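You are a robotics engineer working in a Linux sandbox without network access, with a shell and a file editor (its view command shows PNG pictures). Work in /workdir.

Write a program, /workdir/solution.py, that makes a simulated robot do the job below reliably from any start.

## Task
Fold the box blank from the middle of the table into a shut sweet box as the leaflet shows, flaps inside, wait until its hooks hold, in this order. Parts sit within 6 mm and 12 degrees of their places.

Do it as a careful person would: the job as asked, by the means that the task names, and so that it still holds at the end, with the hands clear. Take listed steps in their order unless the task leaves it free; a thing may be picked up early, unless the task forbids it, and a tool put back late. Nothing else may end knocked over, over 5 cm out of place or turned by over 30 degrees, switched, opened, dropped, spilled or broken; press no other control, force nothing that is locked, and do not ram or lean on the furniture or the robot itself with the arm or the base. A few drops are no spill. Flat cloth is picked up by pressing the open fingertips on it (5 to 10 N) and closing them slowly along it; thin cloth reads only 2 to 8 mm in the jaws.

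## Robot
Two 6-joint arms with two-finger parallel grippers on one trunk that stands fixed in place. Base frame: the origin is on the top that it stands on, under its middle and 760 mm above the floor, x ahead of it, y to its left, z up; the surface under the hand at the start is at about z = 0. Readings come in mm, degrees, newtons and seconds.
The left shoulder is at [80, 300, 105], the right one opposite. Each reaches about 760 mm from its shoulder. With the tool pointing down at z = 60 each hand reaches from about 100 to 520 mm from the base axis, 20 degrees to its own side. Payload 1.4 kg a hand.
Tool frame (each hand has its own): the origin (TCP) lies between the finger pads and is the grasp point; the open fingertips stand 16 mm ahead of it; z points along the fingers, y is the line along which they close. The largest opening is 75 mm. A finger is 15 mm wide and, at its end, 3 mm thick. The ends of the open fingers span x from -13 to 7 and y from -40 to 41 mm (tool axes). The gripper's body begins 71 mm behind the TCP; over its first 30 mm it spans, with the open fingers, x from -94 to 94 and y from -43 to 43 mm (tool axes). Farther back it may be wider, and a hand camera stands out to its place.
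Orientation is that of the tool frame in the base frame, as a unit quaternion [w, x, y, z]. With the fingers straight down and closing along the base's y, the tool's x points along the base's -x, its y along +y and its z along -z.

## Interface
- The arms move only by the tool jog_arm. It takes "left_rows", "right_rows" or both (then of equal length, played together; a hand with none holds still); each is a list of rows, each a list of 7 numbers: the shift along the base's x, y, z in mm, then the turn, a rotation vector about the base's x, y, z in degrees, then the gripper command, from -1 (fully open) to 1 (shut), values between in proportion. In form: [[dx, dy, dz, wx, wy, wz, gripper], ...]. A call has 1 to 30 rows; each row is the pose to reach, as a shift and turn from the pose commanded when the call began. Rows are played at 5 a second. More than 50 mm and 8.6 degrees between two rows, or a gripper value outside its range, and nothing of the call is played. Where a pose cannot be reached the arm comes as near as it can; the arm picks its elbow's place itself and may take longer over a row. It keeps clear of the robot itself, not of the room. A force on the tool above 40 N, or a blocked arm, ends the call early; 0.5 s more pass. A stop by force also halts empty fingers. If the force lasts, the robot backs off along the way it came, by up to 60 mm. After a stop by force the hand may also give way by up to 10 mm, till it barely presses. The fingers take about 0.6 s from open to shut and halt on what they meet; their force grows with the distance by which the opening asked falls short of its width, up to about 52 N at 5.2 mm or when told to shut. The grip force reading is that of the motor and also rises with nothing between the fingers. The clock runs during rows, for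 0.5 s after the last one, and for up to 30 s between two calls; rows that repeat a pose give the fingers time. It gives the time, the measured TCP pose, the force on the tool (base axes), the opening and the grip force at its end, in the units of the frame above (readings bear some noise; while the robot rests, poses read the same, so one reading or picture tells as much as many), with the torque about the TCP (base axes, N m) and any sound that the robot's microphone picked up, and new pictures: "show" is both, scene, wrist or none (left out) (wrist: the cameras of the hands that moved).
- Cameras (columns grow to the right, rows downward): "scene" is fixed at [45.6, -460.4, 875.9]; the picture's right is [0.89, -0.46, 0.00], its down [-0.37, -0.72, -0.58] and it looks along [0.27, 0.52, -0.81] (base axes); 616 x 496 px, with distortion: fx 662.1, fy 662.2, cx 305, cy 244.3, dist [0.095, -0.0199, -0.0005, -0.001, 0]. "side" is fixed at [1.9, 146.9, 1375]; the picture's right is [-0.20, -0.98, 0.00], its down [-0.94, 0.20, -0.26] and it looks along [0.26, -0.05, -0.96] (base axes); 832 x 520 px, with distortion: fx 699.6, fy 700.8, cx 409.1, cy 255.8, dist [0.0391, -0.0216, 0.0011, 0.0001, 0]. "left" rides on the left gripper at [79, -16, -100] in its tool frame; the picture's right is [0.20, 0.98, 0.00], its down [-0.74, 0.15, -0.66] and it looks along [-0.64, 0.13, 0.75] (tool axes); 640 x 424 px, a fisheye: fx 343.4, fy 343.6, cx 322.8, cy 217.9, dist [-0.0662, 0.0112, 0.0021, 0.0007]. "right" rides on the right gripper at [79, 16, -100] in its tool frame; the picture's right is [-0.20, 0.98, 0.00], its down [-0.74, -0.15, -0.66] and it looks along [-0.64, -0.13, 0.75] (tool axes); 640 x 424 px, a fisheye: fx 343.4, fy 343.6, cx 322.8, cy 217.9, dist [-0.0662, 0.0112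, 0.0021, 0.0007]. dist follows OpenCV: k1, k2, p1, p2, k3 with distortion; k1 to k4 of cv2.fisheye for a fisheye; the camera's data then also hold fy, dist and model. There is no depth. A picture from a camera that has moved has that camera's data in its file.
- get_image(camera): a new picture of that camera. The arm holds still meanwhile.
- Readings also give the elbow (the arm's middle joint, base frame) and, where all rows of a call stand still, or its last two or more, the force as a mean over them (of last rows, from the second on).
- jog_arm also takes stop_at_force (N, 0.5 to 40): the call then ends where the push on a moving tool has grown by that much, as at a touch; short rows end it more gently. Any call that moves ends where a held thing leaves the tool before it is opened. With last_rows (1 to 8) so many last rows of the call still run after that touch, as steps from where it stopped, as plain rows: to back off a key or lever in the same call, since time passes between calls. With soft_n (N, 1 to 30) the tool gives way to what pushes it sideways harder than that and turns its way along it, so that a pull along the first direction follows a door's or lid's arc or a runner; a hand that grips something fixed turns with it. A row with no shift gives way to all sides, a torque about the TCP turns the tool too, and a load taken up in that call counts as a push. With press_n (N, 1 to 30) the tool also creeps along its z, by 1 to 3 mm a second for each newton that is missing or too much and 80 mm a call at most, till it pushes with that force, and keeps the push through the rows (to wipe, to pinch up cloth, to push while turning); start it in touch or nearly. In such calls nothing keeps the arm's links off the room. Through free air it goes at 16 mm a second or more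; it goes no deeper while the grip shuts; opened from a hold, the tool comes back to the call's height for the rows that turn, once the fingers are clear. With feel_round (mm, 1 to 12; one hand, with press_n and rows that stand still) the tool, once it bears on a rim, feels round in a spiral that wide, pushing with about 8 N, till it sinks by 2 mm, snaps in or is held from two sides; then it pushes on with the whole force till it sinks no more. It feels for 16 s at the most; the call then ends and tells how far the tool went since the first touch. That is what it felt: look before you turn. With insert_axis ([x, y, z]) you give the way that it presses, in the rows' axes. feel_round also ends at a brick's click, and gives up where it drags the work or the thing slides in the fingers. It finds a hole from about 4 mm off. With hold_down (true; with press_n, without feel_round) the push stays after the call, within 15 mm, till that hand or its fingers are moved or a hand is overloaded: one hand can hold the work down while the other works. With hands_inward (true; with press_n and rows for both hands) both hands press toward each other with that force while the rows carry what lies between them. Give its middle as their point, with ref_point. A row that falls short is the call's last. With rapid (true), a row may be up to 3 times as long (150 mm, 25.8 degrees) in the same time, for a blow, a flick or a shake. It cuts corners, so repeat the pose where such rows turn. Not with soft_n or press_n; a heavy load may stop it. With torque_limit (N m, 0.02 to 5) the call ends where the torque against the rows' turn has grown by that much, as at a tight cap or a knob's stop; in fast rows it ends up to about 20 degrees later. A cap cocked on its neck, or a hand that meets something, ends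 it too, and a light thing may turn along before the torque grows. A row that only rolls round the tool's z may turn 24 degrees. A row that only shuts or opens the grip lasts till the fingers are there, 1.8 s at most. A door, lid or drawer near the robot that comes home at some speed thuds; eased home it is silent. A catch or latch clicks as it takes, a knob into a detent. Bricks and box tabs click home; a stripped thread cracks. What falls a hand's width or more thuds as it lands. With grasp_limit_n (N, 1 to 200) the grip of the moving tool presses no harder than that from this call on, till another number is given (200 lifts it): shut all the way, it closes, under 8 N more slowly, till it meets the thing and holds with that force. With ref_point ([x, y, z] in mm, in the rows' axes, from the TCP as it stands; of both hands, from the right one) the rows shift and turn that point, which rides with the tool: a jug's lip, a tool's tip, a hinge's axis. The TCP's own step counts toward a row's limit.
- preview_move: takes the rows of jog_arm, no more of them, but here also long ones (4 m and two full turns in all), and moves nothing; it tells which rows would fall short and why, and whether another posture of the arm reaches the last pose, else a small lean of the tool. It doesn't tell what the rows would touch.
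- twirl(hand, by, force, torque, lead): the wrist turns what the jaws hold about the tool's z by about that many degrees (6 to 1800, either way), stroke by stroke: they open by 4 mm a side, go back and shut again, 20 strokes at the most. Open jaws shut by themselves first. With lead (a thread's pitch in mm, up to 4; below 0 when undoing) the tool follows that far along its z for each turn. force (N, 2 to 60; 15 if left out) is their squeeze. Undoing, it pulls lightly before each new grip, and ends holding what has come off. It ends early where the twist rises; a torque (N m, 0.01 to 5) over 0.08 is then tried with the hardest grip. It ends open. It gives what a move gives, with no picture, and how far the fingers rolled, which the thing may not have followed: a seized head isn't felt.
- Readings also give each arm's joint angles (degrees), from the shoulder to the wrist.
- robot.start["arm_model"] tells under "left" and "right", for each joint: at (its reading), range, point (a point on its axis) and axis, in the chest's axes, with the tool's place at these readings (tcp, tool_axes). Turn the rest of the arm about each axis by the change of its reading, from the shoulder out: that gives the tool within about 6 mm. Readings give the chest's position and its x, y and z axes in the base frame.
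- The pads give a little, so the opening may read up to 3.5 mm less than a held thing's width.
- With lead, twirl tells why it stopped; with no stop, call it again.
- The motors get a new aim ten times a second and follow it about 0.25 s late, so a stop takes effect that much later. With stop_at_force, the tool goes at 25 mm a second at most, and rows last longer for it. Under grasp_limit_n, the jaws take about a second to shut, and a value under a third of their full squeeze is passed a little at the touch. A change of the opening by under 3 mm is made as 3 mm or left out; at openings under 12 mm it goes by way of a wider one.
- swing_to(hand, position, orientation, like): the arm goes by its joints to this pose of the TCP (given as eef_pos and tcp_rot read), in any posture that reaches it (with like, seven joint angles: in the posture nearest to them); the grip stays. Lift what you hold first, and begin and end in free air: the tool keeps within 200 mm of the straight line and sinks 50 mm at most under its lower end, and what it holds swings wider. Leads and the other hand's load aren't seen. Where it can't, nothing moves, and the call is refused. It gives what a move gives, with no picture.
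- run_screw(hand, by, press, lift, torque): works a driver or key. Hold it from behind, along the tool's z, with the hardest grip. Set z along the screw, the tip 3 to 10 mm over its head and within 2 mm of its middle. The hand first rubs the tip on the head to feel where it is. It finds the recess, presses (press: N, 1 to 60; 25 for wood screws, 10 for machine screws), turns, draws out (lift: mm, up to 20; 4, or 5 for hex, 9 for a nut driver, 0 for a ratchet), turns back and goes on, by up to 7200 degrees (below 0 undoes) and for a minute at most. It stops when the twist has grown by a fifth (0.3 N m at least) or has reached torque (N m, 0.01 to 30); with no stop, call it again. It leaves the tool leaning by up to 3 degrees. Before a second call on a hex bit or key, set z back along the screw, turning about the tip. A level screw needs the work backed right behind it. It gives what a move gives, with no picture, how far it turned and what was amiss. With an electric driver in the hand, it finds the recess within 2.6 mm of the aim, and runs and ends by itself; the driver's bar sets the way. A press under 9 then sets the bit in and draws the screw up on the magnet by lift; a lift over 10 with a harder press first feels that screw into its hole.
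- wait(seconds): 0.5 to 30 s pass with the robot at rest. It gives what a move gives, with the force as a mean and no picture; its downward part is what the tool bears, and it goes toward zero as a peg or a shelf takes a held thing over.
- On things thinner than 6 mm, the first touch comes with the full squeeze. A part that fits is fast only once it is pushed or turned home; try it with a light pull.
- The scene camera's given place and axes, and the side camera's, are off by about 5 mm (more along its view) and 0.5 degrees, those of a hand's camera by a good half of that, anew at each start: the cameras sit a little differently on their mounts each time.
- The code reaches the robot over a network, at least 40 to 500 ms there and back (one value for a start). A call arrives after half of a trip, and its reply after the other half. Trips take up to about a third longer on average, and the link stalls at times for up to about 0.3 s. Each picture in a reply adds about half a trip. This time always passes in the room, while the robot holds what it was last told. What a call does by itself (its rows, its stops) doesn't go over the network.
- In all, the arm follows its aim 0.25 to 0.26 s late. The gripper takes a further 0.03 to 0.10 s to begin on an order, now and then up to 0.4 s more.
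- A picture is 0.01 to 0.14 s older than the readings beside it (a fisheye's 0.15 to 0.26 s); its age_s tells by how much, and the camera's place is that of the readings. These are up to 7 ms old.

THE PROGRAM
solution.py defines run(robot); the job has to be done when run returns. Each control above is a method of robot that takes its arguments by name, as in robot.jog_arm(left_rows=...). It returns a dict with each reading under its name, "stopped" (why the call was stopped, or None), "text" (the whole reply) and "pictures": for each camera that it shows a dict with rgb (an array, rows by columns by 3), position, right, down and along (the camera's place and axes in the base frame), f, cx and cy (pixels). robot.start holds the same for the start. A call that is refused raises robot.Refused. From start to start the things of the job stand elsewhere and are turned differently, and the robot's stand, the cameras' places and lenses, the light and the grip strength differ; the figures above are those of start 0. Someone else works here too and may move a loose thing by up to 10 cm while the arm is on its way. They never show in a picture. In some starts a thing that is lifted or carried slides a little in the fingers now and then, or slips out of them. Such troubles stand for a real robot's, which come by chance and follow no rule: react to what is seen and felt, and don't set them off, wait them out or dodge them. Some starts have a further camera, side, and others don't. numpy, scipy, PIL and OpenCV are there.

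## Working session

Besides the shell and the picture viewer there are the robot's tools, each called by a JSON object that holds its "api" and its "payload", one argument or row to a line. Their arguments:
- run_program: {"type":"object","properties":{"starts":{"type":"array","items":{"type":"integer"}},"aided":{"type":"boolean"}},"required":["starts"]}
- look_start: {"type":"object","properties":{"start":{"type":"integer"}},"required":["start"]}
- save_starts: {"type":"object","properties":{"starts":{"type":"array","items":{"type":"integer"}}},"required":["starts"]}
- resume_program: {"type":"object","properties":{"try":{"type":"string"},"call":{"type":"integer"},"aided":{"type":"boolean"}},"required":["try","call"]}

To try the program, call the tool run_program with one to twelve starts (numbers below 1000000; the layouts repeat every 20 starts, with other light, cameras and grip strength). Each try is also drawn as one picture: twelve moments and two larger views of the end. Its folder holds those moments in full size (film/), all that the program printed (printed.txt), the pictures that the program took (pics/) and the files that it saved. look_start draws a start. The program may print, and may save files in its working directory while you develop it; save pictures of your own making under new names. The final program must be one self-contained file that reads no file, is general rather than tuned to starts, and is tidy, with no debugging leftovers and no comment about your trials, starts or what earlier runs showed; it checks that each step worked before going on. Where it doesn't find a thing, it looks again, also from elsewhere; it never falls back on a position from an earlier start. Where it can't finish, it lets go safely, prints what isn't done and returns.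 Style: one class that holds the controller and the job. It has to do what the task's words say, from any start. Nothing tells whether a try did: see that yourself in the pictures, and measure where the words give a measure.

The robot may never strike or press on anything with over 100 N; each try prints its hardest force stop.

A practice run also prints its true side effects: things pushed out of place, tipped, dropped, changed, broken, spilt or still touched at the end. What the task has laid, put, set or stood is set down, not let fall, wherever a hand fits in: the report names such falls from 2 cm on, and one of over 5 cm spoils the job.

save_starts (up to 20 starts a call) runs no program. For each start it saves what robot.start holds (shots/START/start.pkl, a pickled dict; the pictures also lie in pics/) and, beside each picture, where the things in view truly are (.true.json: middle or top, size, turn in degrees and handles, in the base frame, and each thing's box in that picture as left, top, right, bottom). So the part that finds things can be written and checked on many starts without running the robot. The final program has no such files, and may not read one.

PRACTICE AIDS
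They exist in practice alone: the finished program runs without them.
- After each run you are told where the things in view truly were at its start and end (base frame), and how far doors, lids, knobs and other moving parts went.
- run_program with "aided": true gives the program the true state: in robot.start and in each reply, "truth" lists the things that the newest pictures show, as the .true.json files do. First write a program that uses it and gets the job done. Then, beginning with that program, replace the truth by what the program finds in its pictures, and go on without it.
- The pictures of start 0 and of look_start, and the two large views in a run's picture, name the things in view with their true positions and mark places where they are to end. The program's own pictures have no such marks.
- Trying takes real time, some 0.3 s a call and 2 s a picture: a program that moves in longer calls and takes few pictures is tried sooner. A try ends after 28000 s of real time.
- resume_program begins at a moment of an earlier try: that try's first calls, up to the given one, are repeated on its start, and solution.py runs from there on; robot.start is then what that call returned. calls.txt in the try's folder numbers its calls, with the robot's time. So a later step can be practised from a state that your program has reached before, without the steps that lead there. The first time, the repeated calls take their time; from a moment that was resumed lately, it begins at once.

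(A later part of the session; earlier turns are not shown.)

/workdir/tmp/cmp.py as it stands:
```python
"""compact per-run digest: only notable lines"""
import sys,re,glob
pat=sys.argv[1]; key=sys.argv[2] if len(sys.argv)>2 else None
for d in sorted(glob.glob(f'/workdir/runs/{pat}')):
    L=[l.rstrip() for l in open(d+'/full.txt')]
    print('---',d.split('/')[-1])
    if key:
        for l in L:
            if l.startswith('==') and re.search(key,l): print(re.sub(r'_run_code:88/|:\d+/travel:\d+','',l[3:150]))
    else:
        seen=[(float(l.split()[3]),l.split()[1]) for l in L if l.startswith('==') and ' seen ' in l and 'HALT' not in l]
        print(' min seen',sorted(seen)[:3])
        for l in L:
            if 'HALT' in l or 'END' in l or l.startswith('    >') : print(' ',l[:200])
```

{"api": "run_program", "payload": {
  "starts": [103,105,106,108,109,110,111,114,115,116],
  "aided": true
}}

```text
start 103: the program ran to its end; ended at 438 s after 225 calls; force stops 0; side effects: none; picture: runs/039_start103/film.png
truly, at the start (base frame, mm): box blank middle [290.0, -10.0, 1.0], turned -81.0 degrees; far front hook tab middle [426.0, 342.0, 26.0], turned to 20.0 degrees (shut 90.0, open 0.0); far lid corner tab middle [359.0, 224.0, 14.0], turned to 16.0 degrees (shut 90.0, open 0.0); far end wall middle [478.0, 396.0, 25.0], turned to 22.0 degrees (shut 90.0, open 0.0); front wall middle [342.0, 408.0, 20.0], turned to 13.0 degrees (shut 90.0, open 0.0); near lid corner tab middle [343.0, 399.0, 3.0], turned to 0.0 degrees (shut 90.0, open 0.0); near lid corner tab middle [334.0, 395.0, 2.0], turned to 0.0 degrees (shut 90.0, open 0.0); near lid corner tab middle [337.0, 410.0, 4.0], turned to 0.0 degrees (shut 90.0, open 0.0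); mobile phone middle [311.0, -378.0, 5.0], turned -93.0 degrees; far lid side flap middle [367.0, 161.0, 11.0], turned to 33.9 degrees (shut 90.0, open 0.0); near lid corner tab middle [300.0, 392.0, 1.0], turned to 0.0 degrees (shut 90.0, open 0.0); box blank middle [392.0, 468.0, 16.0], turned -130.0 degrees; tuck flap middle [256.0, 210.0, 9.0], turned to 34.0 degrees (shut 90.0, open 0.0); near lid side flap middle [603.0, -261.0, 139.0], turned to 88.7 degrees (shut 90.0, open 0.0); front wall middle [322.0, 462.0, 14.0], turned to -0.0 degrees (shut 90.0, open 0.0); far back hook tab middle [523.0, 458.0, 23.0], turned to 22.0 degrees (shut 90.0, open 0.0)
truly, at the end (base frame, mm): box blank middle [299.0, -16.0, 1.0], turned 180.0 degrees; far lid side flap middle [299.0, -103.0, 31.0], turned to 88.6 degrees (shut 90.0, open 0.0); mobile phone middle [311.0, -378.0, 5.0], turned -93.0 degrees; far lid corner tab middle [264.0, -101.0, 30.0], turned to 89.0 degrees (shut 90.0, open 0.0); far end wall middle [298.0, -105.0, 25.0], turned to 89.7 degrees (shut 90.0, open 0.0); far front hook tab middle [262.0, -106.0, 24.0], turned to 88.9 degrees (shut 90.0, open 0.0); far back hook tab middle [335.0, -107.0, 23.0], turned to 88.7 degrees (shut 90.0, open 0.0); far front hook tab middle [426.0, 342.0, 26.0], turned to 20.0 degrees (shut 90.0, open 0.0); near lid side flap middle [300.0, 72.0, 31.0], turned to 88.6 degrees (shut 90.0, open 0.0); near lid corner tab middle [300.0, 392.0, 1.0], turned to 0.0 degrees (shut 90.0, open 0.0); near end wall middle [299.0, 73.0, 25.0], turned to 89.6 degrees (shut 90.0, open 0.0); near lid corner tab middle [265.0, 70.0, 30.0], turned to 89.0 degrees (shut 90.0, open 0.0); near front hook tab middle [262.0, 75.0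, 24.0], turned to 88.7 degrees (shut 90.0, open 0.0); front wall middle [342.0, 408.0, 20.0], turned to 13.0 degrees (shut 90.0, open 0.0); near lid corner tab middle [334.0, 395.0, 2.0], turned to 0.0 degrees (shut 90.0, open 0.0); near back hook tab middle [335.0, 75.0, 23.0], turned to 88.5 degrees (shut 90.0, open 0.0)
truly, parts that move: far front hook tab turns from 90 (shut) to 0 (open) degrees: 20 at the start, 0.7 to 90.6 on the way, 88.9 at the end; far lid corner tab turns from 90 (shut) to 0 (open) degrees: 16 at the start, 15 to 116.4 on the way, 89 at the end; far end wall turns from 90 (shut) to 0 (open) degrees: 22 at the start, 22 to 90.2 on the way, 89.7 at the end; front wall turns from 90 (shut) to 0 (open) degrees: 13 at the start, 13 to 13 on the way, 13 at the end; near lid corner tab turns from 90 (shut) to 0 (open) degrees: 0 at the start, 0 to 0 on the way, 0 at the end; near lid corner tab turns from 90 (shut) to 0 (open) degrees: 0 at the start, 0 to 0 on the way, 0 at the end; near lid corner tab turns from 90 (shut) to 0 (open) degrees: 0 at the start, 0 to 0 on the way, 0 at the end; far lid side flap turns from 90 (shut) to 0 (open) degrees: 33.9 at the start, 18.7 to 88.6 on the way, 88.6 at the end
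The box is folded and shut.

start 105: the program ran to its end; ended at 478 s after 213 calls; force stops 0; side effects: none; picture: runs/039_start105/film.png
truly, at the start (base frame, mm): box blank middle [290.0, -10.0, 1.0], turned -81.0 degrees; far front hook tab middle [426.0, 342.0, 26.0], turned to 20.0 degrees (shut 90.0, open 0.0); far lid corner tab middle [359.0, 224.0, 14.0], turned to 16.0 degrees (shut 90.0, open 0.0); far front hook tab middle [355.0, 400.0, 12.0], turned to -0.0 degrees (shut 90.0, open 0.0); far end wall middle [478.0, 396.0, 25.0], turned to 22.0 degrees (shut 90.0, open 0.0); front wall middle [342.0, 408.0, 20.0], turned to 13.0 degrees (shut 90.0, open 0.0); near lid corner tab middle [343.0, 399.0, 3.0], turned to 0.0 degrees (shut 90.0, open 0.0); near lid corner tab middle [334.0, 395.0, 2.0], turned to 0.0 degrees (shut 90.0, open 0.0); mobile phone middle [311.0, -378.0, 5.0], turned -93.0 degrees; near lid corner tab middle [337.0, 410.0, 4.0], turned to 0.0 degrees (shut 90.0, open 0.0); far lid side flap middle [367.0, 161.0, 11.0], turned to 33.9 degrees (shut 90.0, open 0.0); near lid corner tab middle [300.0, 392.0, 1.0], turned to 0.0 degrees (shut 90.0, open 0.0); box blank middle [392.0, 468.0, 16.0], turned -130.0 degrees; tuck flap middle [256.0, 210.0, 9.0], turned to 34.0 degrees (shut 90.0, open 0.0); near lid side flap middle [603.0, -261.0, 139.0], turned to 88.7 degrees (shut 90.0, open 0.0); front wall middle [322.0, 462.0, 14.0], turned to -0.0 degrees (shut 90.0, open 0.0)
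truly, at the end (base frame, mm): box blank middle [288.0, -25.0, 1.0], turned 180.0 degrees; far lid side flap middle [289.0, -112.0, 30.0], turned to 88.6 degrees (shut 90.0, open 0.0); far front hook tab middle [252.0, -115.0, 24.0], turned to 88.9 degrees (shut 90.0, open 0.0); far lid corner tab middle [254.0, -110.0, 28.0], turned to 89.0 degrees (shut 90.0, open 0.0); far end wall middle [288.0, -114.0, 25.0], turned to 89.7 degrees (shut 90.0, open 0.0); mobile phone middle [311.0, -378.0, 5.0], turned -93.0 degrees; far back hook tab middle [325.0, -116.0, 23.0], turned to 88.7 degrees (shut 90.0, open 0.0); near lid corner tab middle [300.0, 392.0, 1.0], turned to 0.0 degrees (shut 90.0, open 0.0); far front hook tab middle [426.0, 342.0, 26.0], turned to 20.0 degrees (shut 90.0, open 0.0); near lid side flap middle [290.0, 63.0, 30.0], turned to 88.6 degrees (shut 90.0, open 0.0); near end wall middle [288.0, 64.0, 25.0], turned to 89.6 degrees (shut 90.0, open 0.0); near front hook tab middle [252.0, 66.0, 24.0], turned to 88.8 degrees (shut 90.0, open 0.0); near lid corner tab middle [255.0, 61.0, 28.0], turned to 89.0 degrees (shut 90.0, open 0.0); front wall middle [342.0, 408.0, 20.0], turned to 13.0 degrees (shut 90.0, open 0.0); near lid corner tab middle [334.0, 395.0, 2.0], turned to 0.0 degrees (shut 90.0, open 0.0); near back hook tab middle [325.0, 66.0, 23.0], turned to 88.6 degrees (shut 90.0, open 0.0)
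truly, parts that move: far front hook tab turns from 90 (shut) to 0 (open) degrees: 20 at the start, 20 to 20 on the way, 20 at the end; far lid corner tab turns from 90 (shut) to 0 (open) degrees: 16 at the start, 14.9 to 115.9 on the way, 89 at the end; far front hook tab turns from 90 (shut) to 0 (open) degrees: -0 at the start, -0 to -0 on the way, -0 at the end; far end wall turns from 90 (shut) to 0 (open) degrees: 22 at the start, 22 to 90.2 on the way, 89.7 at the end; front wall turns from 90 (shut) to 0 (open) degrees: 13 at the start, 13 to 13 on the way, 13 at the end; near lid corner tab turns from 90 (shut) to 0 (open) degrees: 0 at the start, 0 to 0 on the way, 0 at the end; near lid corner tab turns from 90 (shut) to 0 (open) degrees: 0 at the start, 0 to 0 on the way, 0 at the end; near lid corner tab turns from 90 (shut) to 0 (open) degrees: 0 at the start, 0 to 0 on the way, 0 at the end
The box is folded and shut.

start 106: the program ran to its end; ended at 476 s after 213 calls; force stops 0; side effects: none; picture: runs/039_start106/film.png
truly, at the start (base frame, mm): box blank middle [290.0, -10.0, 1.0], turned -81.0 degrees; far front hook tab middle [426.0, 342.0, 26.0], turned to 20.0 degrees (shut 90.0, open 0.0); far lid corner tab middle [359.0, 224.0, 14.0], turned to 16.0 degrees (shut 90.0, open 0.0); far front hook tab middle [355.0, 400.0, 12.0], turned to -0.0 degrees (shut 90.0, open 0.0); far end wall middle [478.0, 396.0, 25.0], turned to 22.0 degrees (shut 90.0, open 0.0); front wall middle [342.0, 408.0, 20.0], turned to 13.0 degrees (shut 90.0, open 0.0); mobile phone middle [311.0, -378.0, 5.0], turned -93.0 degrees; near lid corner tab middle [343.0, 399.0, 3.0], turned to 0.0 degrees (shut 90.0, open 0.0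); near lid corner tab middle [334.0, 395.0, 2.0], turned to 0.0 degrees (shut 90.0, open 0.0); near lid corner tab middle [337.0, 410.0, 4.0], turned to 0.0 degrees (shut 90.0, open 0.0); far lid side flap middle [367.0, 161.0, 11.0], turned to 33.9 degrees (shut 90.0, open 0.0); near lid corner tab middle [300.0, 392.0, 1.0], turned to 0.0 degrees (shut 90.0, open 0.0); tuck flap middle [256.0, 210.0, 9.0], turned to 34.0 degrees (shut 90.0, open 0.0); box blank middle [392.0, 468.0, 16.0], turned -130.0 degrees; near lid side flap middle [603.0, -261.0, 139.0], turned to 88.7 degrees (shut 90.0, open 0.0); front wall middle [322.0, 462.0, 14.0], turned to -0.0 degrees (shut 90.0, open 0.0)
truly, at the end (base frame, mm): box blank middle [268.0, -7.0, 1.0], turned 176.0 degrees; far lid side flap middle [263.0, -95.0, 31.0], turned to 88.6 degrees (shut 90.0, open 0.0); far end wall middle [262.0, -96.0, 25.0], turned to 89.7 degrees (shut 90.0, open 0.0); far back hook tab middle [298.0, -100.0, 24.0], turned to 88.8 degrees (shut 90.0, open 0.0); far lid corner tab middle [228.0, -91.0, 30.0], turned to 89.0 degrees (shut 90.0, open 0.0); mobile phone middle [311.0, -378.0, 5.0], turned -93.0 degrees; far front hook tab middle [225.0, -95.0, 24.0], turned to 88.9 degrees (shut 90.0, open 0.0); near lid side flap middle [275.0, 80.0, 31.0], turned to 88.6 degrees (shut 90.0, open 0.0); near lid corner tab middle [240.0, 80.0, 30.0], turned to 89.0 degrees (shut 90.0, open 0.0); near front hook tab middle [237.0, 86.0, 24.0], turned to 88.8 degrees (shut 90.0, open 0.0); near end wall middle [274.0, 82.0, 25.0], turned to 89.7 degrees (shut 90.0, open 0.0); near lid corner tab middle [300.0, 392.0, 1.0], turned to 0.0 degrees (shut 90.0, open 0.0); near back hook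 tab middle [310.0, 81.0, 24.0], turned to 88.8 degrees (shut 90.0, open 0.0); front wall middle [342.0, 408.0, 20.0], turned to 13.0 degrees (shut 90.0, open 0.0); near lid corner tab middle [334.0, 395.0, 2.0], turned to 0.0 degrees (shut 90.0, open 0.0); far front hook tab middle [426.0, 342.0, 26.0], turned to 20.0 degrees (shut 90.0, open 0.0)
truly, parts that move: far front hook tab turns from 90 (shut) to 0 (open) degrees: 20 at the start, 20 to 20 on the way, 20 at the end; far lid corner tab turns from 90 (shut) to 0 (open) degrees: 16 at the start, 14.9 to 115.7 on the way, 89 at the end; far front hook tab turns from 90 (shut) to 0 (open) degrees: -0 at the start, -0 to -0 on the way, -0 at the end; far end wall turns from 90 (shut) to 0 (open) degrees: 22 at the start, 22 to 90 on the way, 89.7 at the end; front wall turns from 90 (shut) to 0 (open) degrees: 13 at the start, 13 to 13 on the way, 13 at the end; near lid corner tab turns from 90 (shut) to 0 (open) degrees: 0 at the start, 0 to 0 on the way, 0 at the end; near lid corner tab turns from 90 (shut) to 0 (open) degrees: 0 at the start, 0 to 0 on the way, 0 at the end; near lid corner tab turns from 90 (shut) to 0 (open) degrees: 0 at the start, 0 to 0 on the way, 0 at the end
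The box is folded and shut.

start 108: the program ran to its end; ended at 663 s after 335 calls; force stops 0; side effects: none; picture: runs/039_start108/film.png
truly, at the start (base frame, mm): box blank middle [290.0, -110.0, 1.0], turned -81.0 degrees; far front hook tab middle [426.0, 242.0, 26.0], turned to 20.0 degrees (shut 90.0, open 0.0); front wall middle [342.0, 308.0, 20.0], turned to 13.0 degrees (shut 90.0, open 0.0); far front hook tab middle [355.0, 300.0, 12.0], turned to -0.0 degrees (shut 90.0, open 0.0); far end wall middle [478.0, 296.0, 25.0], turned to 22.0 degrees (shut 90.0, open 0.0); box blank middle [392.0, 368.0, 16.0], turned -130.0 degrees; near lid corner tab middle [343.0, 299.0, 3.0], turned to 0.0 degrees (shut 90.0, open 0.0); near lid corner tab middle [337.0, 310.0, 4.0], turned to 0.0 degrees (shut 90.0, open 0.0); near lid corner tab middle [334.0, 295.0, 2.0], turned to 0.0 degrees (shut 90.0, open 0.0); front wall middle [322.0, 362.0, 14.0], turned to -0.0 degrees (shut 90.0, open 0.0); near lid corner tab middle [300.0, 292.0, 1.0], turned to 0.0 degrees (shut 90.0, open 0.0); box blank middle [377.0, 419.0, 15.0], turned -134.0 degrees; far back hook tab middle [523.0, 358.0, 23.0], turned to 22.0 degrees (shut 90.0, open 0.0); far front hook tab middle [406.0, -159.0, 20.0], turned to 10.0 degrees (shut 90.0, open 0.0); back wall middle [443.0, 428.0, 17.0], turned to -0.7 degrees (shut 90.0, open 0.0); far lid side flap middle [558.0, -211.0, 137.0], turned to 88.7 degrees (shut 90.0, open 0.0)
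truly, at the end (base frame, mm): box blank middle [285.0, -16.0, 1.0], turned 180.0 degrees; front wall middle [342.0, 308.0, 20.0], turned to 13.0 degrees (shut 90.0, open 0.0); near lid corner tab middle [300.0, 292.0, 1.0], turned to 0.0 degrees (shut 90.0, open 0.0); far front hook tab middle [355.0, 300.0, 12.0], turned to -0.0 degrees (shut 90.0, open 0.0); near lid corner tab middle [334.0, 295.0, 2.0], turned to 0.0 degrees (shut 90.0, open 0.0); near lid corner tab middle [343.0, 299.0, 3.0], turned to 0.0 degrees (shut 90.0, open 0.0); near lid corner tab middle [337.0, 310.0, 4.0], turned to 0.0 degrees (shut 90.0, open 0.0); near front hook tab middle [264.0, 378.0, 30.0], turned to 36.0 degrees (shut 90.0, open 0.0); front wall middle [322.0, 362.0, 14.0], turned to -0.0 degrees (shut 90.0, open 0.0); far lid side flap middle [286.0, -104.0, 31.0], turned to 88.6 degrees (shut 90.0, open 0.0); front wall middle [283.0, 381.0, 12.0], turned to -0.1 degrees (shut 90.0, open 0.0); far front hook tab middle [426.0, 242.0, 26.0], turned to 20.0 degrees (shut 90.0, open 0.0); far end wall middle [285.0, -106.0, 25.0], turned to 89.7 degrees (shut 90.0, open 0.0); far lid corner tab middle [251.0, -102.0, 30.0], turned to 89.0 degrees (shut 90.0, open 0.0); far front hook tab middle [248.0, -107.0, 24.0], turned to 88.9 degrees (shut 90.0, open 0.0); far back hook tab middle [321.0, -107.0, 23.0], turned to 88.7 degrees (shut 90.0, open 0.0)
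truly, parts that move: far front hook tab turns from 90 (shut) to 0 (open) degrees: 20 at the start, 20 to 20 on the way, 20 at the end; front wall turns from 90 (shut) to 0 (open) degrees: 13 at the start, 13 to 13 on the way, 13 at the end; far front hook tab turns from 90 (shut) to 0 (open) degrees: -0 at the start, -0 to -0 on the way, -0 at the end; far end wall turns from 90 (shut) to 0 (open) degrees: 22 at the start, 22 to 91.1 on the way, 89.7 at the end; near lid corner tab turns from 90 (shut) to 0 (open) degrees: 0 at the start, 0 to 0 on the way, 0 at the end; near lid corner tab turns from 90 (shut) to 0 (open) degrees: 0 at the start, 0 to 0 on the way, 0 at the end; near lid corner tab turns from 90 (shut) to 0 (open) degrees: 0 at the start, 0 to 0 on the way, 0 at the end; front wall turns from 90 (shut) to 0 (open) degrees: -0 at the start, -0 to -0 on the way, -0 at the end
Could not raise the walls: the right hand cannot reach [ 160. -121.   56.].
Could not raise the walls: an arm fell short of its way.
Could not raise the walls: an arm fell short of its way.
The box is folded and shut.

start 109: the program ran to its end; ended at 458 s after 225 calls; force stops 0; side effects: none; picture: runs/039_start109/film.png
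truly, at the start (base frame, mm): box blank middle [290.0, -10.0, 1.0], turned -81.0 degrees; far front hook tab middle [426.0, 342.0, 26.0], turned to 20.0 degrees (shut 90.0, open 0.0); far lid corner tab middle [359.0, 224.0, 14.0], turned to 16.0 degrees (shut 90.0, open 0.0); far front hook tab middle [355.0, 400.0, 12.0], turned to -0.0 degrees (shut 90.0, open 0.0); far end wall middle [478.0, 396.0, 25.0], turned to 22.0 degrees (shut 90.0, open 0.0); front wall middle [342.0, 408.0, 20.0], turned to 13.0 degrees (shut 90.0, open 0.0); mobile phone middle [311.0, -378.0, 5.0], turned -93.0 degrees; near lid corner tab middle [343.0, 399.0, 3.0], turned to 0.0 degrees (shut 90.0, open 0.0); near lid corner tab middle [334.0, 395.0, 2.0], turned to 0.0 degrees (shut 90.0, open 0.0); near lid corner tab middle [337.0, 410.0, 4.0], turned to 0.0 degrees (shut 90.0, open 0.0); far lid side flap middle [367.0, 161.0, 11.0], turned to 33.9 degrees (shut 90.0, open 0.0); near lid corner tab middle [300.0, 392.0, 1.0], turned to 0.0 degrees (shut 90.0, open 0.0); tuck flap middle [256.0, 210.0, 9.0], turned to 34.0 degrees (shut 90.0, open 0.0); box blank middle [392.0, 468.0, 16.0], turned -130.0 degrees; near lid corner tab middle [605.0, -294.0, 143.0], turned to 89.2 degrees (shut 90.0, open 0.0); near lid side flap middle [603.0, -261.0, 139.0], turned to 88.7 degrees (shut 90.0, open 0.0)
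truly, at the end (base frame, mm): box blank middle [288.0, -12.0, 1.0], turned -178.0 degrees; far lid side flap middle [292.0, -100.0, 30.0], turned to 88.6 degrees (shut 90.0, open 0.0); far front hook tab middle [254.0, -104.0, 24.0], turned to 88.9 degrees (shut 90.0, open 0.0); far lid corner tab middle [257.0, -99.0, 28.0], turned to 89.0 degrees (shut 90.0, open 0.0); far end wall middle [291.0, -101.0, 25.0], turned to 89.7 degrees (shut 90.0, open 0.0); mobile phone middle [311.0, -378.0, 5.0], turned -93.0 degrees; far back hook tab middle [327.0, -102.0, 23.0], turned to 88.7 degrees (shut 90.0, open 0.0); near lid corner tab middle [300.0, 392.0, 1.0], turned to 0.0 degrees (shut 90.0, open 0.0); near lid side flap middle [287.0, 75.0, 30.0], turned to 88.6 degrees (shut 90.0, open 0.0); near end wall middle [286.0, 77.0, 25.0], turned to 89.6 degrees (shut 90.0, open 0.0); near front hook tab middle [249.0, 78.0, 24.0], turned to 88.8 degrees (shut 90.0, open 0.0); far front hook tab middle [426.0, 342.0, 26.0], turned to 20.0 degrees (shut 90.0, open 0.0); near lid corner tab middle [252.0, 73.0, 28.0], turned to 89.0 degrees (shut 90.0, open 0.0); front wall middle [342.0, 408.0, 20.0], turned to 13.0 degrees (shut 90.0, open 0.0); near back hook tab middle [322.0, 80.0, 23.0], turned to 88.5 degrees (shut 90.0, open 0.0); near lid corner tab middle [334.0, 395.0, 2.0], turned to 0.0 degrees (shut 90.0, open 0.0)
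truly, parts that move: far front hook tab turns from 90 (shut) to 0 (open) degrees: 20 at the start, 20 to 20 on the way, 20 at the end; far lid corner tab turns from 90 (shut) to 0 (open) degrees: 16 at the start, 15 to 115.6 on the way, 89 at the end; far front hook tab turns from 90 (shut) to 0 (open) degrees: -0 at the start, -0 to -0 on the way, -0 at the end; far end wall turns from 90 (shut) to 0 (open) degrees: 22 at the start, 22 to 90.5 on the way, 89.7 at the end; front wall turns from 90 (shut) to 0 (open) degrees: 13 at the start, 13 to 90.3 on the way, 13 at the end; near lid corner tab turns from 90 (shut) to 0 (open) degrees: 0 at the start, 0 to 0 on the way, 0 at the end; near lid corner tab turns from 90 (shut) to 0 (open) degrees: 0 at the start, 0 to 0 on the way, 0 at the end; near lid corner tab turns from 90 (shut) to 0 (open) degrees: 0 at the start, 0 to 0 on the way, 0 at the end
The box is folded and shut.

start 110: the program ran to its end; ended at 411 s after 213 calls; force stops 0; side effects: none; picture: runs/039_start110/film.png
truly, at the start (base frame, mm): box blank middle [290.0, -10.0, 1.0], turned -81.0 degrees; far front hook tab middle [426.0, 342.0, 26.0], turned to 20.0 degrees (shut 90.0, open 0.0); far lid corner tab middle [359.0, 224.0, 14.0], turned to 16.0 degrees (shut 90.0, open 0.0); far front hook tab middle [355.0, 400.0, 12.0], turned to -0.0 degrees (shut 90.0, open 0.0); far end wall middle [478.0, 396.0, 25.0], turned to 22.0 degrees (shut 90.0, open 0.0); front wall middle [342.0, 408.0, 20.0], turned to 13.0 degrees (shut 90.0, open 0.0); near lid corner tab middle [343.0, 399.0, 3.0], turned to 0.0 degrees (shut 90.0, open 0.0); near lid corner tab middle [334.0, 395.0, 2.0], turned to 0.0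 degrees (shut 90.0, open 0.0); mobile phone middle [311.0, -378.0, 5.0], turned -93.0 degrees; near lid corner tab middle [337.0, 410.0, 4.0], turned to 0.0 degrees (shut 90.0, open 0.0); far lid side flap middle [367.0, 161.0, 11.0], turned to 33.9 degrees (shut 90.0, open 0.0); near lid corner tab middle [300.0, 392.0, 1.0], turned to 0.0 degrees (shut 90.0, open 0.0); box blank middle [392.0, 468.0, 16.0], turned -130.0 degrees; tuck flap middle [256.0, 210.0, 9.0], turned to 34.0 degrees (shut 90.0, open 0.0); near lid side flap middle [603.0, -261.0, 139.0], turned to 88.7 degrees (shut 90.0, open 0.0); front wall middle [322.0, 462.0, 14.0], turned to -0.0 degrees (shut 90.0, open 0.0)
truly, at the end (base frame, mm): box blank middle [283.0, -11.0, 1.0], turned -180.0 degrees; mobile phone middle [311.0, -378.0, 5.0], turned -93.0 degrees; far lid side flap middle [284.0, -99.0, 31.0], turned to 88.6 degrees (shut 90.0, open 0.0); far end wall middle [283.0, -100.0, 25.0], turned to 89.7 degrees (shut 90.0, open 0.0); far lid corner tab middle [249.0, -97.0, 30.0], turned to 89.0 degrees (shut 90.0, open 0.0); far front hook tab middle [246.0, -102.0, 24.0], turned to 88.9 degrees (shut 90.0, open 0.0); near lid side flap middle [284.0, 76.0, 31.0], turned to 88.6 degrees (shut 90.0, open 0.0); far back hook tab middle [319.0, -102.0, 23.0], turned to 88.7 degrees (shut 90.0, open 0.0); near end wall middle [283.0, 78.0, 25.0], turned to 89.6 degrees (shut 90.0, open 0.0); near lid corner tab middle [249.0, 74.0, 30.0], turned to 89.0 degrees (shut 90.0, open 0.0); near front hook tab middle [246.0, 80.0, 24.0], turned to 88.7 degrees (shut 90.0, open 0.0); near back hook tab middle [319.0, 80.0, 23.0], turned to 88.5 degrees (shut 90.0, open 0.0); near lid corner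 tab middle [300.0, 392.0, 1.0], turned to 0.0 degrees (shut 90.0, open 0.0); far front hook tab middle [426.0, 342.0, 26.0], turned to 20.0 degrees (shut 90.0, open 0.0); front wall middle [342.0, 408.0, 20.0], turned to 13.0 degrees (shut 90.0, open 0.0); far front hook tab middle [355.0, 400.0, 12.0], turned to -0.0 degrees (shut 90.0, open 0.0)
truly, parts that move: far front hook tab turns from 90 (shut) to 0 (open) degrees: 20 at the start, 20 to 20 on the way, 20 at the end; far lid corner tab turns from 90 (shut) to 0 (open) degrees: 16 at the start, 15.1 to 116.1 on the way, 89 at the end; far front hook tab turns from 90 (shut) to 0 (open) degrees: -0 at the start, -0 to -0 on the way, -0 at the end; far end wall turns from 90 (shut) to 0 (open) degrees: 22 at the start, 22 to 90.1 on the way, 89.7 at the end; front wall turns from 90 (shut) to 0 (open) degrees: 13 at the start, 13 to 13 on the way, 13 at the end; near lid corner tab turns from 90 (shut) to 0 (open) degrees: 0 at the start, 0 to 0 on the way, 0 at the end; near lid corner tab turns from 90 (shut) to 0 (open) degrees: 0 at the start, 0 to 0 on the way, 0 at the end; near lid corner tab turns from 90 (shut) to 0 (open) degrees: 0 at the start, 0 to 0 on the way, 0 at the end
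The box is folded and shut.

start 111: the program ran to its end; ended at 399 s after 213 calls; force stops 0; side effects: none; picture: runs/039_start111/film.png
truly, at the start (base frame, mm): box blank middle [290.0, -10.0, 1.0], turned -81.0 degrees; far front hook tab middle [426.0, 342.0, 26.0], turned to 20.0 degrees (shut 90.0, open 0.0); far lid corner tab middle [359.0, 224.0, 14.0], turned to 16.0 degrees (shut 90.0, open 0.0); far front hook tab middle [355.0, 400.0, 12.0], turned to -0.0 degrees (shut 90.0, open 0.0); far end wall middle [478.0, 396.0, 25.0], turned to 22.0 degrees (shut 90.0, open 0.0); front wall middle [342.0, 408.0, 20.0], turned to 13.0 degrees (shut 90.0, open 0.0); near lid corner tab middle [343.0, 399.0, 3.0], turned to 0.0 degrees (shut 90.0, open 0.0); mobile phone middle [311.0, -378.0, 5.0], turned -93.0 degrees; near lid corner tab middle [334.0, 395.0, 2.0], turned to 0.0 degrees (shut 90.0, open 0.0); near lid corner tab middle [337.0, 410.0, 4.0], turned to 0.0 degrees (shut 90.0, open 0.0); far lid side flap middle [367.0, 161.0, 11.0], turned to 33.9 degrees (shut 90.0, open 0.0); near lid corner tab middle [300.0, 392.0, 1.0], turned to 0.0 degrees (shut 90.0, open 0.0); box blank middle [392.0, 468.0, 16.0], turned -130.0 degrees; tuck flap middle [256.0, 210.0, 9.0], turned to 34.0 degrees (shut 90.0, open 0.0); near lid side flap middle [603.0, -261.0, 139.0], turned to 88.7 degrees (shut 90.0, open 0.0); front wall middle [322.0, 462.0, 14.0], turned to -0.0 degrees (shut 90.0, open 0.0)
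truly, at the end (base frame, mm): box blank middle [276.0, -16.0, 1.0], turned 177.0 degrees; far lid side flap middle [272.0, -103.0, 30.0], turned to 88.6 degrees (shut 90.0, open 0.0); far end wall middle [271.0, -105.0, 25.0], turned to 89.7 degrees (shut 90.0, open 0.0); far back hook tab middle [307.0, -108.0, 23.0], turned to 88.7 degrees (shut 90.0, open 0.0); mobile phone middle [311.0, -378.0, 5.0], turned -93.0 degrees; far lid corner tab middle [237.0, -100.0, 29.0], turned to 89.0 degrees (shut 90.0, open 0.0); far front hook tab middle [234.0, -104.0, 24.0], turned to 88.9 degrees (shut 90.0, open 0.0); near lid corner tab middle [300.0, 392.0, 1.0], turned to 0.0 degrees (shut 90.0, open 0.0); near lid side flap middle [282.0, 71.0, 30.0], turned to 88.6 degrees (shut 90.0, open 0.0); near front hook tab middle [244.0, 77.0, 24.0], turned to 88.8 degrees (shut 90.0, open 0.0); near end wall middle [281.0, 73.0, 25.0], turned to 89.7 degrees (shut 90.0, open 0.0); near lid corner tab middle [247.0, 72.0, 29.0], turned to 89.0 degrees (shut 90.0, open 0.0); front wall middle [342.0, 408.0, 20.0], turned to 13.0 degrees (shut 90.0, open 0.0); far front hook tab middle [426.0, 342.0, 26.0], turned to 20.0 degrees (shut 90.0, open 0.0); near back hook tab middle [317.0, 73.0, 23.0], turned to 88.8 degrees (shut 90.0, open 0.0); near lid corner tab middle [334.0, 395.0, 2.0], turned to 0.0 degrees (shut 90.0, open 0.0)
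truly, parts that move: far front hook tab turns from 90 (shut) to 0 (open) degrees: 20 at the start, 20 to 20 on the way, 20 at the end; far lid corner tab turns from 90 (shut) to 0 (open) degrees: 16 at the start, 15.1 to 116 on the way, 89 at the end; far front hook tab turns from 90 (shut) to 0 (open) degrees: -0 at the start, -0 to -0 on the way, -0 at the end; far end wall turns from 90 (shut) to 0 (open) degrees: 22 at the start, 22 to 90.6 on the way, 89.7 at the end; front wall turns from 90 (shut) to 0 (open) degrees: 13 at the start, 13 to 13 on the way, 13 at the end; near lid corner tab turns from 90 (shut) to 0 (open) degrees: 0 at the start, 0 to 0 on the way, 0 at the end; near lid corner tab turns from 90 (shut) to 0 (open) degrees: 0 at the start, 0 to 0 on the way, 0 at the end; near lid corner tab turns from 90 (shut) to 0 (open) degrees: 0 at the start, 0 to 0 on the way, 0 at the end
The box is folded and shut.

start 114: the program ran to its end; ended at 480 s after 267 calls; force stops 0; side effects: none; picture: runs/039_start114/film.png
truly, at the start (base frame, mm): box blank middle [340.0, -10.0, 1.0], turned -81.0 degrees; far lid corner tab middle [409.0, 224.0, 14.0], turned to 16.0 degrees (shut 90.0, open 0.0); far front hook tab middle [476.0, 342.0, 26.0], turned to 20.0 degrees (shut 90.0, open 0.0); mobile phone middle [361.0, -378.0, 5.0], turned -93.0 degrees; front wall middle [392.0, 408.0, 20.0], turned to 13.0 degrees (shut 90.0, open 0.0); far front hook tab middle [405.0, 400.0, 12.0], turned to -0.0 degrees (shut 90.0, open 0.0); near lid corner tab middle [384.0, 395.0, 2.0], turned to 0.0 degrees (shut 90.0, open 0.0); near lid corner tab middle [393.0, 399.0, 3.0], turned to 0.0 degrees (shut 90.0, open 0.0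); near lid corner tab middle [350.0, 392.0, 1.0], turned to 0.0 degrees (shut 90.0, open 0.0); near lid corner tab middle [387.0, 410.0, 4.0], turned to 0.0 degrees (shut 90.0, open 0.0); tuck flap middle [306.0, 210.0, 9.0], turned to 34.0 degrees (shut 90.0, open 0.0); far lid side flap middle [417.0, 161.0, 11.0], turned to 33.9 degrees (shut 90.0, open 0.0); far end wall middle [528.0, 396.0, 25.0], turned to 22.0 degrees (shut 90.0, open 0.0); front wall middle [372.0, 462.0, 14.0], turned to -0.0 degrees (shut 90.0, open 0.0); box blank middle [442.0, 468.0, 16.0], turned -130.0 degrees; lid middle [316.0, 145.0, 1.0], turned to 1.0 degrees (shut 90.0, open 0.0)
truly, at the end (base frame, mm): box blank middle [280.0, -14.0, 1.0], turned 179.0 degrees; far lid side flap middle [279.0, -102.0, 30.0], turned to 88.6 degrees (shut 90.0, open 0.0); far end wall middle [278.0, -103.0, 25.0], turned to 89.7 degrees (shut 90.0, open 0.0); far front hook tab middle [241.0, -104.0, 24.0], turned to 88.9 degrees (shut 90.0, open 0.0); far lid corner tab middle [244.0, -99.0, 28.0], turned to 89.0 degrees (shut 90.0, open 0.0); far back hook tab middle [314.0, -106.0, 23.0], turned to 88.7 degrees (shut 90.0, open 0.0); near lid side flap middle [283.0, 73.0, 30.0], turned to 88.6 degrees (shut 90.0, open 0.0); mobile phone middle [361.0, -378.0, 5.0], turned -93.0 degrees; near end wall middle [281.0, 75.0, 25.0], turned to 89.7 degrees (shut 90.0, open 0.0); near front hook tab middle [245.0, 77.0, 24.0], turned to 88.8 degrees (shut 90.0, open 0.0); near lid corner tab middle [248.0, 72.0, 28.0], turned to 89.0 degrees (shut 90.0, open 0.0); near back hook tab middle [318.0, 76.0, 23.0], turned to 88.8 degrees (shut 90.0, open 0.0); near lid corner tab middle [350.0,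 392.0, 1.0], turned to 0.0 degrees (shut 90.0, open 0.0); charging plug middle [158.0, -387.0, 4.0], turned -154.0 degrees; near lid corner tab middle [384.0, 395.0, 2.0], turned to 0.0 degrees (shut 90.0, open 0.0); front wall middle [392.0, 408.0, 20.0], turned to 13.0 degrees (shut 90.0, open 0.0)
truly, parts that move: far lid corner tab turns from 90 (shut) to 0 (open) degrees: 16 at the start, 14.9 to 116 on the way, 89 at the end; far front hook tab turns from 90 (shut) to 0 (open) degrees: 20 at the start, 20 to 20 on the way, 20 at the end; front wall turns from 90 (shut) to 0 (open) degrees: 13 at the start, 13 to 13 on the way, 13 at the end; far front hook tab turns from 90 (shut) to 0 (open) degrees: -0 at the start, -0 to -0 on the way, -0 at the end; near lid corner tab turns from 90 (shut) to 0 (open) degrees: 0 at the start, 0 to 0 on the way, 0 at the end; near lid corner tab turns from 90 (shut) to 0 (open) degrees: 0 at the start, 0 to 0 on the way, 0 at the end; near lid corner tab turns from 90 (shut) to 0 (open) degrees: 0 at the start, 0 to 0 on the way, 0 at the end; near lid corner tab turns from 90 (shut) to 0 (open) degrees: 0 at the start, 0 to 0 on the way, 0 at the end
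Could not hook the right end: a call was refused: row 8 steps farther than a row can; nothing moved.
The box is folded and shut.

start 115: the program ran to its end; ended at 398 s after 225 calls; force stops 0; side effects: none; picture: runs/039_start115/film.png
truly, at the start (base frame, mm): box blank middle [290.0, -10.0, 1.0], turned -81.0 degrees; far front hook tab middle [426.0, 342.0, 26.0], turned to 20.0 degrees (shut 90.0, open 0.0); far lid corner tab middle [359.0, 224.0, 14.0], turned to 16.0 degrees (shut 90.0, open 0.0); far front hook tab middle [355.0, 400.0, 12.0], turned to -0.0 degrees (shut 90.0, open 0.0); far end wall middle [478.0, 396.0, 25.0], turned to 22.0 degrees (shut 90.0, open 0.0); front wall middle [342.0, 408.0, 20.0], turned to 13.0 degrees (shut 90.0, open 0.0); mobile phone middle [311.0, -378.0, 5.0], turned -93.0 degrees; near lid corner tab middle [343.0, 399.0, 3.0], turned to 0.0 degrees (shut 90.0, open 0.0); near lid corner tab middle [334.0, 395.0, 2.0], turned to 0.0 degrees (shut 90.0, open 0.0); near lid corner tab middle [337.0, 410.0, 4.0], turned to 0.0 degrees (shut 90.0, open 0.0); far lid side flap middle [367.0, 161.0, 11.0], turned to 33.9 degrees (shut 90.0, open 0.0); near lid corner tab middle [300.0, 392.0, 1.0], turned to 0.0 degrees (shut 90.0, open 0.0); tuck flap middle [256.0, 210.0, 9.0], turned to 34.0 degrees (shut 90.0, open 0.0); box blank middle [392.0, 468.0, 16.0], turned -130.0 degrees; near lid side flap middle [603.0, -261.0, 139.0], turned to 88.7 degrees (shut 90.0, open 0.0); front wall middle [322.0, 462.0, 14.0], turned to -0.0 degrees (shut 90.0, open 0.0)
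truly, at the end (base frame, mm): box blank middle [274.0, -13.0, 1.0], turned 178.0 degrees; far lid side flap middle [272.0, -101.0, 32.0], turned to 88.6 degrees (shut 90.0, open 0.0); far end wall middle [271.0, -102.0, 25.0], turned to 89.7 degrees (shut 90.0, open 0.0); far lid corner tab middle [237.0, -98.0, 31.0], turned to 89.0 degrees (shut 90.0, open 0.0); far back hook tab middle [307.0, -105.0, 23.0], turned to 88.8 degrees (shut 90.0, open 0.0); far front hook tab middle [234.0, -103.0, 24.0], turned to 88.9 degrees (shut 90.0, open 0.0); mobile phone middle [311.0, -378.0, 5.0], turned -93.0 degrees; near lid side flap middle [277.0, 74.0, 32.0], turned to 88.6 degrees (shut 90.0, open 0.0); near lid corner tab middle [300.0, 392.0, 1.0], turned to 0.0 degrees (shut 90.0, open 0.0); near lid corner tab middle [242.0, 74.0, 31.0], turned to 89.0 degrees (shut 90.0, open 0.0); near front hook tab middle [240.0, 79.0, 24.0], turned to 88.7 degrees (shut 90.0, open 0.0); near end wall middle [276.0, 76.0, 25.0], turned to 89.6 degrees (shut 90.0, open 0.0); near back hook tab middle [313.0, 77.0, 23.0], turned to 88.5 degrees (shut 90.0, open 0.0); front wall middle [342.0, 408.0, 20.0], turned to 13.0 degrees (shut 90.0, open 0.0); near lid corner tab middle [334.0, 395.0, 2.0], turned to 0.0 degrees (shut 90.0, open 0.0); far front hook tab middle [426.0, 342.0, 26.0], turned to 20.0 degrees (shut 90.0, open 0.0)
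truly, parts that move: far front hook tab turns from 90 (shut) to 0 (open) degrees: 20 at the start, 20 to 20 on the way, 20 at the end; far lid corner tab turns from 90 (shut) to 0 (open) degrees: 16 at the start, 15.1 to 116.4 on the way, 89 at the end; far front hook tab turns from 90 (shut) to 0 (open) degrees: -0 at the start, -0 to -0 on the way, -0 at the end; far end wall turns from 90 (shut) to 0 (open) degrees: 22 at the start, 22 to 91.4 on the way, 89.7 at the end; front wall turns from 90 (shut) to 0 (open) degrees: 13 at the start, 13 to 13 on the way, 13 at the end; near lid corner tab turns from 90 (shut) to 0 (open) degrees: 0 at the start, 0 to 0 on the way, 0 at the end; near lid corner tab turns from 90 (shut) to 0 (open) degrees: 0 at the start, 0 to 0 on the way, 0 at the end; near lid corner tab turns from 90 (shut) to 0 (open) degrees: 0 at the start, 0 to 0 on the way, 0 at the end
The box is folded and shut.

start 116: the program ran to its end; ended at 528 s after 271 calls; force stops 0; side effects: none; picture: runs/039_start116/film.png
truly, at the start (base frame, mm): box blank middle [340.0, -10.0, 1.0], turned -81.0 degrees; far lid corner tab middle [409.0, 224.0, 14.0], turned to 16.0 degrees (shut 90.0, open 0.0); far front hook tab middle [476.0, 342.0, 26.0], turned to 20.0 degrees (shut 90.0, open 0.0); mobile phone middle [361.0, -378.0, 5.0], turned -93.0 degrees; front wall middle [392.0, 408.0, 20.0], turned to 13.0 degrees (shut 90.0, open 0.0); far front hook tab middle [405.0, 400.0, 12.0], turned to -0.0 degrees (shut 90.0, open 0.0); near lid corner tab middle [384.0, 395.0, 2.0], turned to 0.0 degrees (shut 90.0, open 0.0); near lid corner tab middle [393.0, 399.0, 3.0], turned to 0.0 degrees (shut 90.0, open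 0.0); near lid corner tab middle [350.0, 392.0, 1.0], turned to 0.0 degrees (shut 90.0, open 0.0); near lid corner tab middle [387.0, 410.0, 4.0], turned to 0.0 degrees (shut 90.0, open 0.0); tuck flap middle [306.0, 210.0, 9.0], turned to 34.0 degrees (shut 90.0, open 0.0); far lid side flap middle [417.0, 161.0, 11.0], turned to 33.9 degrees (shut 90.0, open 0.0); far end wall middle [528.0, 396.0, 25.0], turned to 22.0 degrees (shut 90.0, open 0.0); front wall middle [372.0, 462.0, 14.0], turned to -0.0 degrees (shut 90.0, open 0.0); box blank middle [442.0, 468.0, 16.0], turned -130.0 degrees; lid middle [316.0, 145.0, 1.0], turned to 1.0 degrees (shut 90.0, open 0.0)
truly, at the end (base frame, mm): box blank middle [278.0, -15.0, 1.0], turned -178.0 degrees; far lid side flap middle [283.0, -102.0, 30.0], turned to 88.6 degrees (shut 90.0, open 0.0); far end wall middle [281.0, -104.0, 25.0], turned to 89.7 degrees (shut 90.0, open 0.0); far lid corner tab middle [247.0, -102.0, 28.0], turned to 89.0 degrees (shut 90.0, open 0.0); far front hook tab middle [245.0, -107.0, 24.0], turned to 88.9 degrees (shut 90.0, open 0.0); far back hook tab middle [318.0, -104.0, 23.0], turned to 88.7 degrees (shut 90.0, open 0.0); near lid side flap middle [276.0, 73.0, 30.0], turned to 88.6 degrees (shut 90.0, open 0.0); mobile phone middle [361.0, -378.0, 5.0], turned -93.0 degrees; near end wall middle [275.0, 74.0, 25.0], turned to 89.7 degrees (shut 90.0, open 0.0); near back hook tab middle [311.0, 77.0, 23.0], turned to 88.8 degrees (shut 90.0, open 0.0); near front hook tab middle [238.0, 75.0, 24.0], turned to 88.8 degrees (shut 90.0, open 0.0); near lid corner tab middle [241.0, 70.0, 28.0], turned to 89.0 degrees (shut 90.0, open 0.0); near lid corner tab middle [350.0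, 392.0, 1.0], turned to 0.0 degrees (shut 90.0, open 0.0); charging plug middle [158.0, -387.0, 4.0], turned -154.0 degrees; front wall middle [392.0, 408.0, 20.0], turned to 13.0 degrees (shut 90.0, open 0.0); lid middle [279.0, -15.0, 48.0], turned to 92.6 degrees (shut 90.0, open 0.0)
truly, parts that move: far lid corner tab turns from 90 (shut) to 0 (open) degrees: 16 at the start, 14.9 to 115.8 on the way, 89 at the end; far front hook tab turns from 90 (shut) to 0 (open) degrees: 20 at the start, 20 to 20 on the way, 20 at the end; front wall turns from 90 (shut) to 0 (open) degrees: 13 at the start, 13 to 13 on the way, 13 at the end; far front hook tab turns from 90 (shut) to 0 (open) degrees: -0 at the start, -0 to -0 on the way, -0 at the end; near lid corner tab turns from 90 (shut) to 0 (open) degrees: 0 at the start, 0 to 0 on the way, 0 at the end; near lid corner tab turns from 90 (shut) to 0 (open) degrees: 0 at the start, 0 to 0 on the way, 0 at the end; near lid corner tab turns from 90 (shut) to 0 (open) degrees: 0 at the start, 0 to 0 on the way, 0 at the end; near lid corner tab turns from 90 (shut) to 0 (open) degrees: 0 at the start, 0 to 0 on the way, 0 at the end
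Could not hook the right end: a call was refused: row 8 steps farther than a row can; nothing moved.
The box is folded and shut.
```

```bash
cd /workdir; ls runs | tail -11 | tr '\n' ' '; cmp dev/sol.py dev/sol_v2.py && echo same; python tmp/cmp.py '039*' | grep -v thud | cut -c1-220
```

```text
038_start45 039_start103 039_start105 039_start106 039_start108 039_start109 039_start110 039_start111 039_start114 039_start115 039_start116 same
--- 039_start103
 min seen [(0.45, '#127'), (0.62, '#153'), (0.63, '#197')]
  == END cornerR=89 sideR=89 tuck=86 cornerL=89 sideL=89 lid=92 bhookL=88 back=90 bhookR=89 fhookL=89 endL=90 front=89 fhookR=89 endR=90
--- 039_start105
 min seen [(0.33, '#115'), (0.55, '#7'), (0.59, '#185')]
  == END cornerR=89 sideR=89 tuck=85 cornerL=89 sideL=89 bhookL=89 lid=93 back=90 endL=90 bhookR=89 fhookL=89 front=89 fhookR=89 endR=90
--- 039_start106
 min seen [(0.61, '#115'), (0.61, '#185'), (0.62, '#141')]
  == END cornerR=89 sideR=89 tuck=86 cornerL=89 sideL=89 lid=92 bhookL=89 back=90 endL=90 bhookR=89 fhookL=89 front=89 fhookR=89 endR=90
--- 039_start108
 min seen [(0.4, '#237'), (0.63, '#257'), (0.69, '#307')]
  == #21 HALT step 0: the right hand cannot reach [ 160. -121.   56.]
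      > right hand out of reach, approached as far as the arm can: row 7 (row 7: the arm would meet the other arm; short by 8.0 mm and 4.0 degrees)
  == #90 HALT step 0: an arm fell short of its way
      > right hand out of reach, approached as far as the arm can: row 6 (row 6: the arm would meet the other arm; short by 3.0 mm and 2.0 degrees)
  == #128 HALT step 0: an arm fell short of its way
  == END fhookR=89 cornerL=89 sideL=89 tuck=86 lid=92 bhookL=88 back=90 front=89 cornerR=89 sideR=89 endR=90 endL=90 fhookL=89 bhookR=89
--- 039_start109
 min seen [(0.48, '#127'), (0.6, '#197'), (0.62, '#98')]
  == END cornerR=89 sideR=89 tuck=85 cornerL=89 sideL=89 lid=93 bhookL=88 back=90 endL=90 bhookR=89 fhookL=89 front=89 fhookR=89 endR=90
--- 039_start110
 min seen [(0.58, '#7'), (0.59, '#115'), (0.64, '#185')]
  == END cornerR=89 sideR=89 tuck=86 cornerL=89 sideL=89 bhookL=88 lid=92 back=90 endL=90 bhookR=89 fhookL=89 front=89 fhookR=89 endR=90
--- 039_start111
 min seen [(0.55, '#185'), (0.56, '#115'), (0.59, '#141')]
  == END cornerR=89 sideR=89 tuck=85 cornerL=89 sideL=89 bhookL=89 lid=92 back=90 endL=90 bhookR=89 fhookL=89 front=89 fhookR=89 endR=90
--- 039_start114
 min seen [(0.49, '#115'), (0.53, '#178'), (0.57, '#238')]
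  == #138 HALT step 2: a call was refused: row 8 steps farther than a row can; nothing moved
  == END cornerR=89 tuck=85 sideR=89 lid=93 cornerL=89 sideL=89 bhookL=89 back=90 endL=90 bhookR=89 front=89 fhookR=89 fhookL=89 endR=90
--- 039_start115
 min seen [(0.43, '#127'), (0.54, '#197'), (0.63, '#153')]
  == END cornerR=89 sideR=89 tuck=87 cornerL=89 sideL=89 lid=91 bhookL=88 back=90 endL=90 bhookR=89 fhookL=89 front=89 fhookR=89 endR=90
--- 039_start116
 min seen [(0.43, '#160'), (0.46, '#115'), (0.49, '#168')]
  == #138 HALT step 2: a call was refused: row 8 steps farther than a row can; nothing moved
  == END cornerR=89 tuck=85 sideR=89 lid=93 cornerL=89 sideL=89 bhookL=89 back=90 endL=90 bhookR=89 front=89 fhookR=89 fhookL=89 endR=90
```

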